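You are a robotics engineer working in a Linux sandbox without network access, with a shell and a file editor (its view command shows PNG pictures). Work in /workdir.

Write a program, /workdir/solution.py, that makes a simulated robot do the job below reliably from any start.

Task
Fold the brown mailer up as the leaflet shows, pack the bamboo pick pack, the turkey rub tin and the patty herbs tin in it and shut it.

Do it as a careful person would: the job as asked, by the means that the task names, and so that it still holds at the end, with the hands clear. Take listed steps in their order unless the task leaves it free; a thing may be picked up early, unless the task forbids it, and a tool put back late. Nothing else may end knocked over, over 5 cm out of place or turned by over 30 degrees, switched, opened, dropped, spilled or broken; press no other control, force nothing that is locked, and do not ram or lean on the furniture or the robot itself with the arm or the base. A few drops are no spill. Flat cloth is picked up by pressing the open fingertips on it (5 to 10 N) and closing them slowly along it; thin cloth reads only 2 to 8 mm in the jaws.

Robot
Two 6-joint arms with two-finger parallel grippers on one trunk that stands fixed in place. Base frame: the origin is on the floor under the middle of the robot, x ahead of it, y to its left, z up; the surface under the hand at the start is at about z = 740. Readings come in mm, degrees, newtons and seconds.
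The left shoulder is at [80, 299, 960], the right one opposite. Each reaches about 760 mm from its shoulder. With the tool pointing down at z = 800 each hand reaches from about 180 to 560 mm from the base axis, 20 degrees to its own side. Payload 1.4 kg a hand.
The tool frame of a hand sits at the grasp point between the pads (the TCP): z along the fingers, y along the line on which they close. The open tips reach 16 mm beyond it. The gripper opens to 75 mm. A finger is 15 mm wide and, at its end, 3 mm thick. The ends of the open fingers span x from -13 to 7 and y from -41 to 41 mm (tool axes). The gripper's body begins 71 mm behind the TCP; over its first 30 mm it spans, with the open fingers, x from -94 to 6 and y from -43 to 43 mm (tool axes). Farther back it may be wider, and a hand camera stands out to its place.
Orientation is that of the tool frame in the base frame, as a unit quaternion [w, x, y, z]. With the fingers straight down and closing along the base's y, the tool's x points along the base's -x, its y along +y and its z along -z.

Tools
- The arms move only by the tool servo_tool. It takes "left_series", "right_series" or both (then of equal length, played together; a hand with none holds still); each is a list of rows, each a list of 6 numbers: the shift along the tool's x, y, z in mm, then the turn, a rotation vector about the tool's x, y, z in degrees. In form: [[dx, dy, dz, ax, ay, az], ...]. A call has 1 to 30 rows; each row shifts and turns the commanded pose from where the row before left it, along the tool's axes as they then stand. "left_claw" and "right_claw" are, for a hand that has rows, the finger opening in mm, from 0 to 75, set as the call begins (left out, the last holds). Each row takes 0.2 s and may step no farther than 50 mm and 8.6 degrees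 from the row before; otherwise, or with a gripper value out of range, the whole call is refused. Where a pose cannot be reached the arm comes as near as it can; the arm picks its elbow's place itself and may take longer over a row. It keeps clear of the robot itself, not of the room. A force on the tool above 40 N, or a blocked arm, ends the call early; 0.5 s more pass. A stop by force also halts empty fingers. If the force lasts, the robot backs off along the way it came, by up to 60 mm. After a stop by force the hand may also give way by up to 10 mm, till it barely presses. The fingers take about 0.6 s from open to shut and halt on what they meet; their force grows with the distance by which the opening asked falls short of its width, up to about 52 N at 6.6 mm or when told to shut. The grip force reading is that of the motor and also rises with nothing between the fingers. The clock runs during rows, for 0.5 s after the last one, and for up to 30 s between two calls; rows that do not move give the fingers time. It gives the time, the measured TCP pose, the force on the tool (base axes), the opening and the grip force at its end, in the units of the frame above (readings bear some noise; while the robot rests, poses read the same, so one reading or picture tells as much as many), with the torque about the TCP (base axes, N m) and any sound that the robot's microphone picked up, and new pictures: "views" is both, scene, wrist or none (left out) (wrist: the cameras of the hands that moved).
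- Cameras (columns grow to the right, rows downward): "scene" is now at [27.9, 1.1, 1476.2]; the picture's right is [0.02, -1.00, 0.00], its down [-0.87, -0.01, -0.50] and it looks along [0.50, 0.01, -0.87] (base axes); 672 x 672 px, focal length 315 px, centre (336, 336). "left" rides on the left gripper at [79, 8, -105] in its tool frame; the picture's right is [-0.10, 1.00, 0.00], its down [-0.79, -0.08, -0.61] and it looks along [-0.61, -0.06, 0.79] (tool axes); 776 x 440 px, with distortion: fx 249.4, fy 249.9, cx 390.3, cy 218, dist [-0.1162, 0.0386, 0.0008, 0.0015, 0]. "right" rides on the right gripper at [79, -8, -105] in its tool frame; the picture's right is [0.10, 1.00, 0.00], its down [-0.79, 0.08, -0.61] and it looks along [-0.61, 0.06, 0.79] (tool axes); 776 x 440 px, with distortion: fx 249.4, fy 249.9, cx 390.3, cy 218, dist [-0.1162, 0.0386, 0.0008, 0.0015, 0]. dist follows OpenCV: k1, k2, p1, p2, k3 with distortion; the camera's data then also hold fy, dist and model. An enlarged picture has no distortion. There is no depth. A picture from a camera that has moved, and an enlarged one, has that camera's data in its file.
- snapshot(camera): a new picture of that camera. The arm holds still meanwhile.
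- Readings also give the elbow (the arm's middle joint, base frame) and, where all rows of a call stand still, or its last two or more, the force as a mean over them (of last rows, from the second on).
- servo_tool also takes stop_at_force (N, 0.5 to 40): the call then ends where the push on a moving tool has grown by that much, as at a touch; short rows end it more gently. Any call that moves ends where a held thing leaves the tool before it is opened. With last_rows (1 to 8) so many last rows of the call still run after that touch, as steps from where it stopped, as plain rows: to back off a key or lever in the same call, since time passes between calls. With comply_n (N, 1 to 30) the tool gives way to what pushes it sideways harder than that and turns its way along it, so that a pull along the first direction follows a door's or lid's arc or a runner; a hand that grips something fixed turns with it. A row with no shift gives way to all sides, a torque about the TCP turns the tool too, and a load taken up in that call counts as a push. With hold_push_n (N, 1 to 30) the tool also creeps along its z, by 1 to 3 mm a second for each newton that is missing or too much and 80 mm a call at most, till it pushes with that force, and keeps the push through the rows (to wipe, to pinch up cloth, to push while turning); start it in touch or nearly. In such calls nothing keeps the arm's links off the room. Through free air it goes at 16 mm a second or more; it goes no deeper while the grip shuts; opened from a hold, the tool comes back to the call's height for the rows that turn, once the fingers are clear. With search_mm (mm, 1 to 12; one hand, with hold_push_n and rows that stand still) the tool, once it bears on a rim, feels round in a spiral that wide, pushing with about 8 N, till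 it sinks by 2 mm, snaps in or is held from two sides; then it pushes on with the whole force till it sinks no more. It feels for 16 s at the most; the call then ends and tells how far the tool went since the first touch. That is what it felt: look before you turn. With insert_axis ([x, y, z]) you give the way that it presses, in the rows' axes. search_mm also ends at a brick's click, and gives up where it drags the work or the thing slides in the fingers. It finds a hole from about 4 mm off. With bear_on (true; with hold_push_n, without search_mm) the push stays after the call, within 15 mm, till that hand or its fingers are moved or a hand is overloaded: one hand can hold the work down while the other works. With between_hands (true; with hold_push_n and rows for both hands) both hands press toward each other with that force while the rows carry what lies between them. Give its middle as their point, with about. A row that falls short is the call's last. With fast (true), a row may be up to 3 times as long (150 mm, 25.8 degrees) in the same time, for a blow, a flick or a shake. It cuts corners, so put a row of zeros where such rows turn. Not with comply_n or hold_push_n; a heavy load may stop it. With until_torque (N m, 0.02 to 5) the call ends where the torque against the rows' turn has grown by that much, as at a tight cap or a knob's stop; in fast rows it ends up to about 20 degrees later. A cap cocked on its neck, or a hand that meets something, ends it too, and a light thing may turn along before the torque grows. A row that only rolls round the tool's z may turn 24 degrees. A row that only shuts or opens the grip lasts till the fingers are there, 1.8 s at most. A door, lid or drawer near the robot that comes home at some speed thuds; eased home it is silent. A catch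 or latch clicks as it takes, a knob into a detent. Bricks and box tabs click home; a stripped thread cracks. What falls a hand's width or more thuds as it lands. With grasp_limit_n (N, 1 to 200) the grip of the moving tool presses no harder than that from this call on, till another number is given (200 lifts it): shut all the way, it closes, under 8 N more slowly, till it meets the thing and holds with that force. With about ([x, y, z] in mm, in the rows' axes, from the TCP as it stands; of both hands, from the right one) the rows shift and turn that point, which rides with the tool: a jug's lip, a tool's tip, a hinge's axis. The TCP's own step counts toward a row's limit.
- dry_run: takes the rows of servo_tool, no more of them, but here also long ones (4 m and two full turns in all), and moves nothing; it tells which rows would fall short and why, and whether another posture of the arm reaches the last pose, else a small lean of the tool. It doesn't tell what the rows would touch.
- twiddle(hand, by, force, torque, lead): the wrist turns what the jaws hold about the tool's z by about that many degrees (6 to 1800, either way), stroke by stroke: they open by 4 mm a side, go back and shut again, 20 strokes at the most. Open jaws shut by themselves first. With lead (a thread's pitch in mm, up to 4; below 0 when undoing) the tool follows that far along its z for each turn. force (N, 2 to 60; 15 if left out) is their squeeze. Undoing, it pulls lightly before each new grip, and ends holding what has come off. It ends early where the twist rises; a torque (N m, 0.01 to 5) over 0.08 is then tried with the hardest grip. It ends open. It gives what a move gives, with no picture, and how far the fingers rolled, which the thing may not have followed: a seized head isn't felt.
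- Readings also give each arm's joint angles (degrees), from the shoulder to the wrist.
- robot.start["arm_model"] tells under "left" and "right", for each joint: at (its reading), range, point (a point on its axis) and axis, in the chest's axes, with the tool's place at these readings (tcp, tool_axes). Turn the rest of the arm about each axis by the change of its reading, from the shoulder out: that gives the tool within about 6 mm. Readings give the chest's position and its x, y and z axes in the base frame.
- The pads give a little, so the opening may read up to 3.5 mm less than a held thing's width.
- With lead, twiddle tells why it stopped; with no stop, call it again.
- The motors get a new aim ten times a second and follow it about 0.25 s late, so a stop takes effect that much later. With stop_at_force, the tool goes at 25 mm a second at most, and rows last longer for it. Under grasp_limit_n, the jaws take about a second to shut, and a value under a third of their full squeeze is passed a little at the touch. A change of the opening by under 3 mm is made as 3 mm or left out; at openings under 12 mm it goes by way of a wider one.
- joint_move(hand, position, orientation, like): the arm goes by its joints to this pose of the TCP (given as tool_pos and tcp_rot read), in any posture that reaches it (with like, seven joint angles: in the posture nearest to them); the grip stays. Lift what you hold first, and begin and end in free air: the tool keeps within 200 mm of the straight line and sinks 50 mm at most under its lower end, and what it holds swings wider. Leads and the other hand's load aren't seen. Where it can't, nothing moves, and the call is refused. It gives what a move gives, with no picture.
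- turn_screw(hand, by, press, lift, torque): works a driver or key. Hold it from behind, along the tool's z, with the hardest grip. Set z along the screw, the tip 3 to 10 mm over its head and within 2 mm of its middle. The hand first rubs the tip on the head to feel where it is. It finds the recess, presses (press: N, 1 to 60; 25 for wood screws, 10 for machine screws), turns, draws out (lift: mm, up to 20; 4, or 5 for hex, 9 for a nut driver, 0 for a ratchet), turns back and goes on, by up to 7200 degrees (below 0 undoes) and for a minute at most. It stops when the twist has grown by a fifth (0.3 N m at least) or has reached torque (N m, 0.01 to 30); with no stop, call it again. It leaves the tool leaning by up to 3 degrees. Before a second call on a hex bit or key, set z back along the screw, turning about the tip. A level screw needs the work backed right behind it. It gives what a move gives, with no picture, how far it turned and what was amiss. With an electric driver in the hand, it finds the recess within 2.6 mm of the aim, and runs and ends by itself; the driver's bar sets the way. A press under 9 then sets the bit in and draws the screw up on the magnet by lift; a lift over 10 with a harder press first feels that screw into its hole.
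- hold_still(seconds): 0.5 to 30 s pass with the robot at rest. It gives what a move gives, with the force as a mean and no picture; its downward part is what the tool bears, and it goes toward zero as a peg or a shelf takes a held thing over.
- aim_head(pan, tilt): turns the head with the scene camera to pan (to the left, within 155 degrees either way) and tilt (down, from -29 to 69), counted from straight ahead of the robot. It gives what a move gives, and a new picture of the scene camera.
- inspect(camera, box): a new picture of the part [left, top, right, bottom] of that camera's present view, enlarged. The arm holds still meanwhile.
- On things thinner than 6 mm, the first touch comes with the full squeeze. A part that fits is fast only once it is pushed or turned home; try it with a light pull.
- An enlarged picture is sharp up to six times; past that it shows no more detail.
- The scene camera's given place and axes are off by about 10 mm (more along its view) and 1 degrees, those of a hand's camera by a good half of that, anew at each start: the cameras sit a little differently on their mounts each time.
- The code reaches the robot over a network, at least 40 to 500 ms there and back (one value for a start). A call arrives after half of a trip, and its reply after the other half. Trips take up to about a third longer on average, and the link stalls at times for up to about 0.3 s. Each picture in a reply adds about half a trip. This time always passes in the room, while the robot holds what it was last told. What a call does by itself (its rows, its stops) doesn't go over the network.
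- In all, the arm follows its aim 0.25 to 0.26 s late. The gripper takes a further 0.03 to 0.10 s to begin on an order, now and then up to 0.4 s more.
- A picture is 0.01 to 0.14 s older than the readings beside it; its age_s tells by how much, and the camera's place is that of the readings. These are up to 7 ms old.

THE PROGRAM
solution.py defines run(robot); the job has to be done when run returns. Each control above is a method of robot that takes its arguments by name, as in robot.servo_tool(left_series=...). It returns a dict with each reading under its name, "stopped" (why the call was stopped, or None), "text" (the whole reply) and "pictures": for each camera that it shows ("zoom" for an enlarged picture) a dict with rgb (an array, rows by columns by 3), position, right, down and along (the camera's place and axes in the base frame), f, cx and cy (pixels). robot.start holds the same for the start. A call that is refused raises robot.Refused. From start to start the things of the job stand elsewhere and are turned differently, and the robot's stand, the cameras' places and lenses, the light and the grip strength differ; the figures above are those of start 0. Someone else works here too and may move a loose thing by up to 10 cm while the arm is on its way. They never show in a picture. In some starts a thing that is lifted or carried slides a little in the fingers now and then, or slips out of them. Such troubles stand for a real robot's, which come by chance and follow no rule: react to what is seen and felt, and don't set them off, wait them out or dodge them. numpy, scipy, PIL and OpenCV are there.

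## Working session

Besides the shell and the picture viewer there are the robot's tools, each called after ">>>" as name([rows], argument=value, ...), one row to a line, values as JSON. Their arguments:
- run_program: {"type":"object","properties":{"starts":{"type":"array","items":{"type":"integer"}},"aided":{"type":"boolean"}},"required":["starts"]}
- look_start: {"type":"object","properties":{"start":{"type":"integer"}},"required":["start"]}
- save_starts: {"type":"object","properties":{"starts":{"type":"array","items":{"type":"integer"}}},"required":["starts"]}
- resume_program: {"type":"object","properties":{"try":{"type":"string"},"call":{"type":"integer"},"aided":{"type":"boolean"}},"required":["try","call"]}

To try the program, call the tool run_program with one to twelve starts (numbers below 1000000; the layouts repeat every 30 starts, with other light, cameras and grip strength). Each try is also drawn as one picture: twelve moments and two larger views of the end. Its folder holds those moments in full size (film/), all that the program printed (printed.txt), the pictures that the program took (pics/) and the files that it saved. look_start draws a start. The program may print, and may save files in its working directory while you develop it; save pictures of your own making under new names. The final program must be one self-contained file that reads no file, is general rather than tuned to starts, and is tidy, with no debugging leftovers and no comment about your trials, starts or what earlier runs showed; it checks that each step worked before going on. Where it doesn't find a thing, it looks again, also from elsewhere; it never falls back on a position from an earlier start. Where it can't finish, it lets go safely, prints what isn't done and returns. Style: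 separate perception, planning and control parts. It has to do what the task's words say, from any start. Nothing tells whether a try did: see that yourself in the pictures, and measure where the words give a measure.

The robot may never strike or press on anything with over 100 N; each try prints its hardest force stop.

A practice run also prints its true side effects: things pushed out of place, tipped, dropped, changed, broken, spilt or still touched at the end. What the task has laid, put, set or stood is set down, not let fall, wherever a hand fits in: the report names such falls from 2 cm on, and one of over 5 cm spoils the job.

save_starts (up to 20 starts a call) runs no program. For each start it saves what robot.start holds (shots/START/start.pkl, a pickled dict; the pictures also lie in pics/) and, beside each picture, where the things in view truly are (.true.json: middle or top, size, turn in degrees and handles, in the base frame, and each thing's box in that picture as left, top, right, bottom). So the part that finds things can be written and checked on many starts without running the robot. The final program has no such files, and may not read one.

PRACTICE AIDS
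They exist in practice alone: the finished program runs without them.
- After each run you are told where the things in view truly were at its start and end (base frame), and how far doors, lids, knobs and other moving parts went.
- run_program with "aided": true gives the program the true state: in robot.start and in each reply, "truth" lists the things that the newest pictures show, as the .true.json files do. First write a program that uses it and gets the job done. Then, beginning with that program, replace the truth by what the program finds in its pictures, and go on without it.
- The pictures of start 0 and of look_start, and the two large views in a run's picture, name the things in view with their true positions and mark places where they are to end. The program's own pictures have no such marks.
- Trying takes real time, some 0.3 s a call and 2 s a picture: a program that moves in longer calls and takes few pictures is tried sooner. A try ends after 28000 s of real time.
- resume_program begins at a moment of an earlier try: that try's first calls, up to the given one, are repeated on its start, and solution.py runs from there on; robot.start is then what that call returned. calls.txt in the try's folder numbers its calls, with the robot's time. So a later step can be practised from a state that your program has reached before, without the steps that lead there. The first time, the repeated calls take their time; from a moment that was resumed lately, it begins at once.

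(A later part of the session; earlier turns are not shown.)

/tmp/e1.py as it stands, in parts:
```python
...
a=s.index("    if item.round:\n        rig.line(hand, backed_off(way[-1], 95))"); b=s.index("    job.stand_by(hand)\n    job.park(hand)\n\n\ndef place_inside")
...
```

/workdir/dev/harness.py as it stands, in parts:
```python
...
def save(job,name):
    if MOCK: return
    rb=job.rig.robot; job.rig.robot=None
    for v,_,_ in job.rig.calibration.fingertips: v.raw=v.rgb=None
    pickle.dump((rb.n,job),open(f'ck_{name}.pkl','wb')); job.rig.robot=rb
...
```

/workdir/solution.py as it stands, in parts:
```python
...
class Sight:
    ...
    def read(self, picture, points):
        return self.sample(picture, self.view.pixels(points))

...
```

```bash
cd /workdir && cmp solution.py old/solution_v3.py && echo same && python3 - <<'E'
import glob
from PIL import Image, ImageDraw
runs=sorted(glob.glob('runs/087_*'),key=lambda p:int(p.split('start')[-1]))
W=Image.new('RGB',(1440,300*5))
for j,r in enumerate(runs):
    z=sorted(glob.glob(f'{r}/pics/*_zoom.png'))
    for i,p in enumerate((z[-11],z[-1])):
        im=Image.open(p); w,h=im.size
        W.paste(im.crop((w*.2,h*.2,w*.8,h*.8)).resize((360,300)),(720*(j%2)+360*i,300*(j//2)))
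    ImageDraw.Draw(W).text((720*(j%2)+3,300*(j//2)+3),r.split('_')[-1],fill=(255,255,0))
W.save('/tmp/a.png')
E
for r in runs/085_* runs/086_* runs/087_*; do if [ $(wc -l < $r/printed.txt) -gt 1 ]; then echo $r; cat $r/printed.txt; fi; done
```

```text
same
runs/085_start81
Trying to pack the bamboo pick pack: a move was cut short (stopped in row 9 (right hand): the held thing left the tool; the commanded pose is now the measured one)
The mailer is folded, packed and shut.
runs/086_start87
Trying to fold the left side wall: the right hand can't reach [346.   1. 901.]
The mailer is folded, packed and shut.
runs/086_start90
Trying to pack the patty herbs tin: a move was cut short (stopped in row 6 (left hand): the held thing left the tool; the commanded pose is now the measured one)
The mailer is folded, packed and shut.
runs/087_start100
Trying to pack the bamboo pick pack: a move was cut short (stopped in row 18 (right hand): the held thing left the tool; the commanded pose is now the measured one)
Trying to pack the turkey rub tin: a move was cut short (stopped in row 1 (left hand): the held thing left the tool; the commanded pose is now the measured one)
The mailer is folded, packed and shut.
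runs/087_start101
Trying to pack the turkey rub tin: a move was cut short (stopped in row 10 (left hand): the held thing left the tool; the commanded pose is now the measured one)
The mailer is folded, packed and shut.
runs/087_start92
Trying to pack the patty herbs tin: a move was cut short (stopped in row 3 (left hand): the held thing left the tool; the commanded pose is now the measured one)
The mailer is folded, packed and shut.
runs/087_start98
Trying to pack the turkey rub tin: a move was cut short (stopped in row 8 (left hand): the held thing left the tool; the commanded pose is now the measured one)
The mailer is folded, packed and shut.
```

View /tmp/a.png

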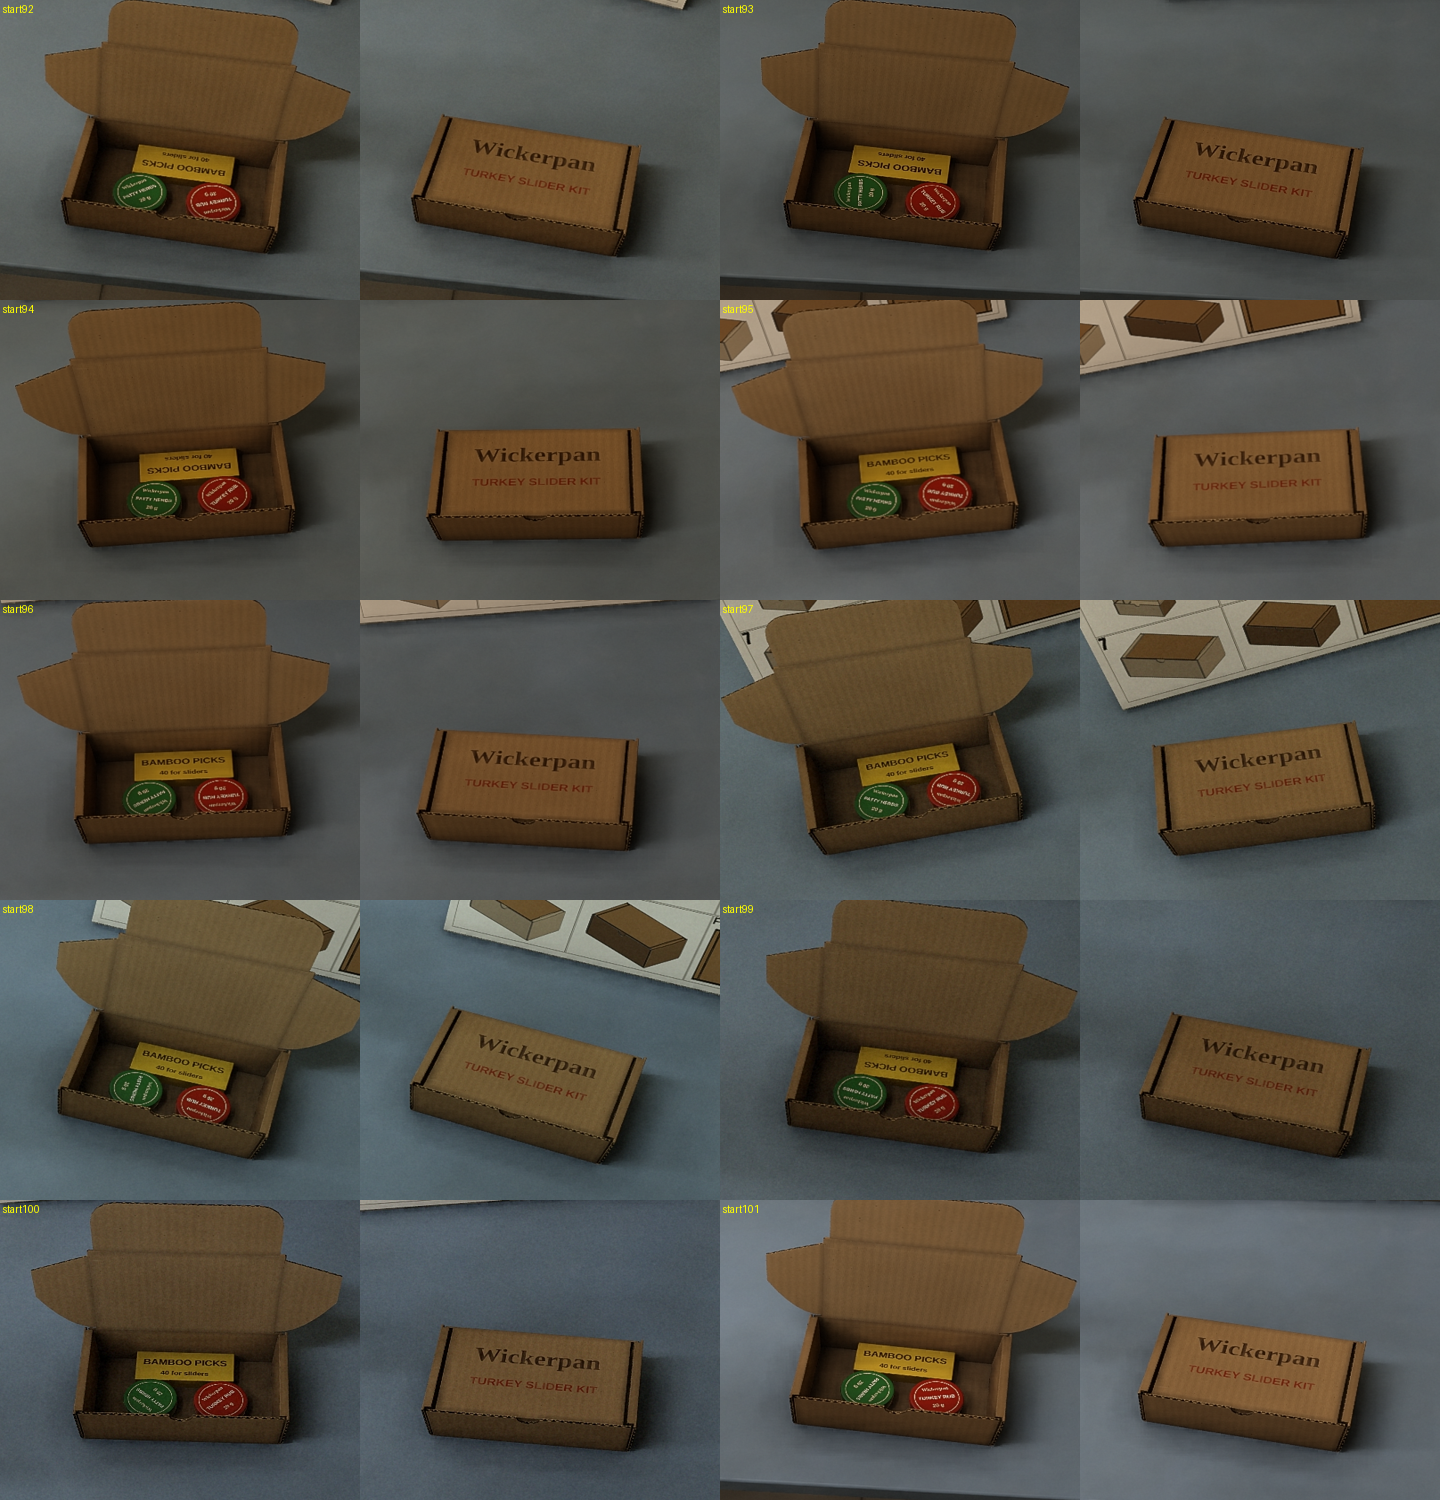

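```bash
cd /workdir && python3 - <<'E'
import glob
from PIL import Image, ImageDraw
z=sorted(glob.glob('runs/087_start101/pics/*_zoom.png'))
W=Image.new('RGB',(1500,800))
for i,p in enumerate(z[-13:-7]):
    im=Image.open(p); w,h=im.size
    W.paste(im.crop((w*.27,h*.38,w*.73,h*.75)).resize((500,400),Image.LANCZOS),(500*(i%3),400*(i//3)))
    ImageDraw.Draw(W).text((500*(i%3)+3,400*(i//3)+3),p.split('/')[-1],fill=(255,255,0))
W.save('/tmp/a.png')
E
python3 -c "import ast;ast.parse(open('solution.py').read());print('parses')"; grep -nE "open\(|pickle|truth|imwrite|\.save\(|np\.load" solution.py | head; grep -nE "^(import|from) " solution.py
```

```text
parses
5:import re
6:from contextlib import suppress
7:from functools import cached_property, partial
9:import cv2
10:import numpy as np
11:from scipy.ndimage import map_coordinates
12:from scipy.spatial.transform import Rotation
```

View /tmp/a.png

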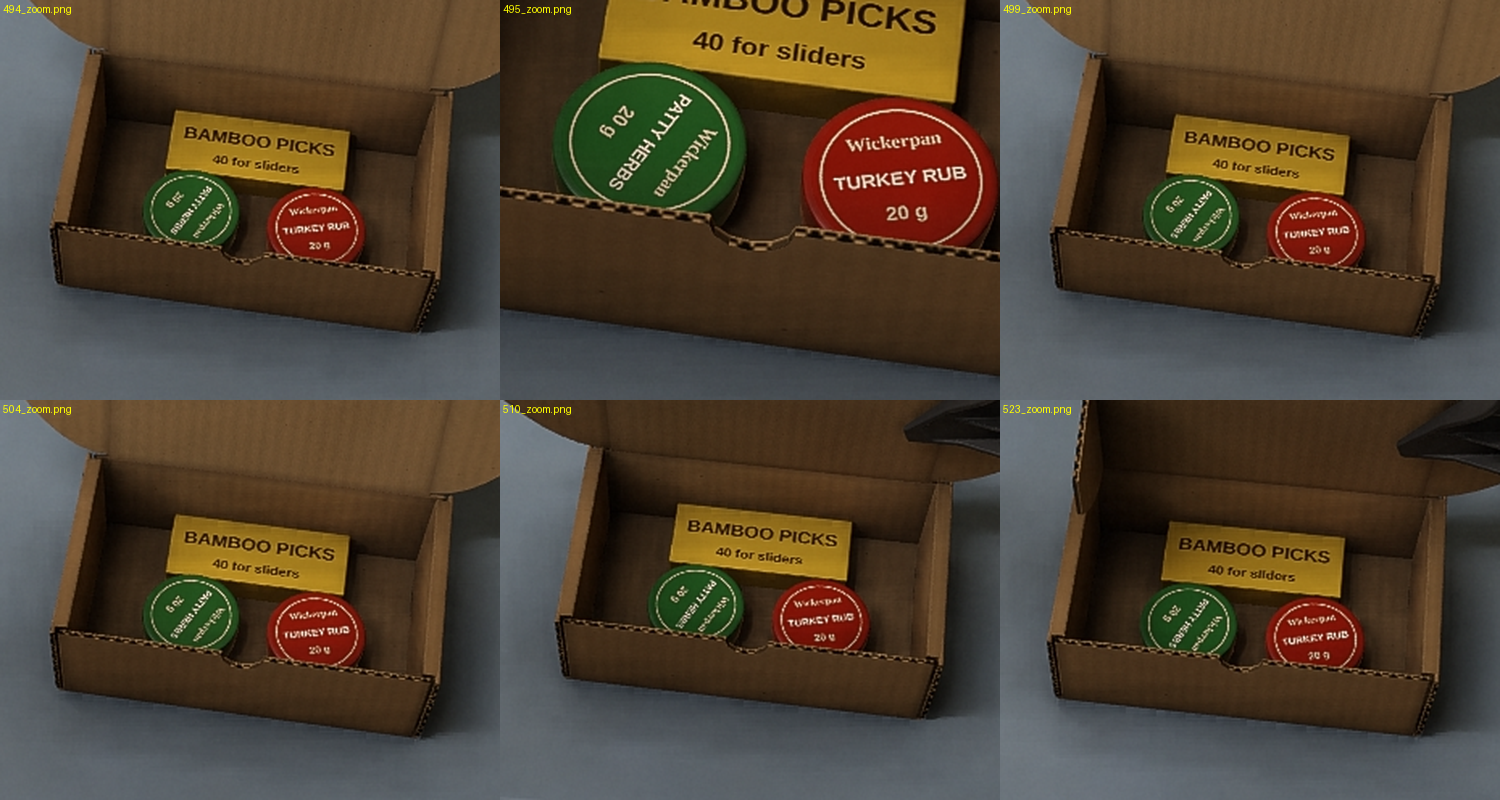

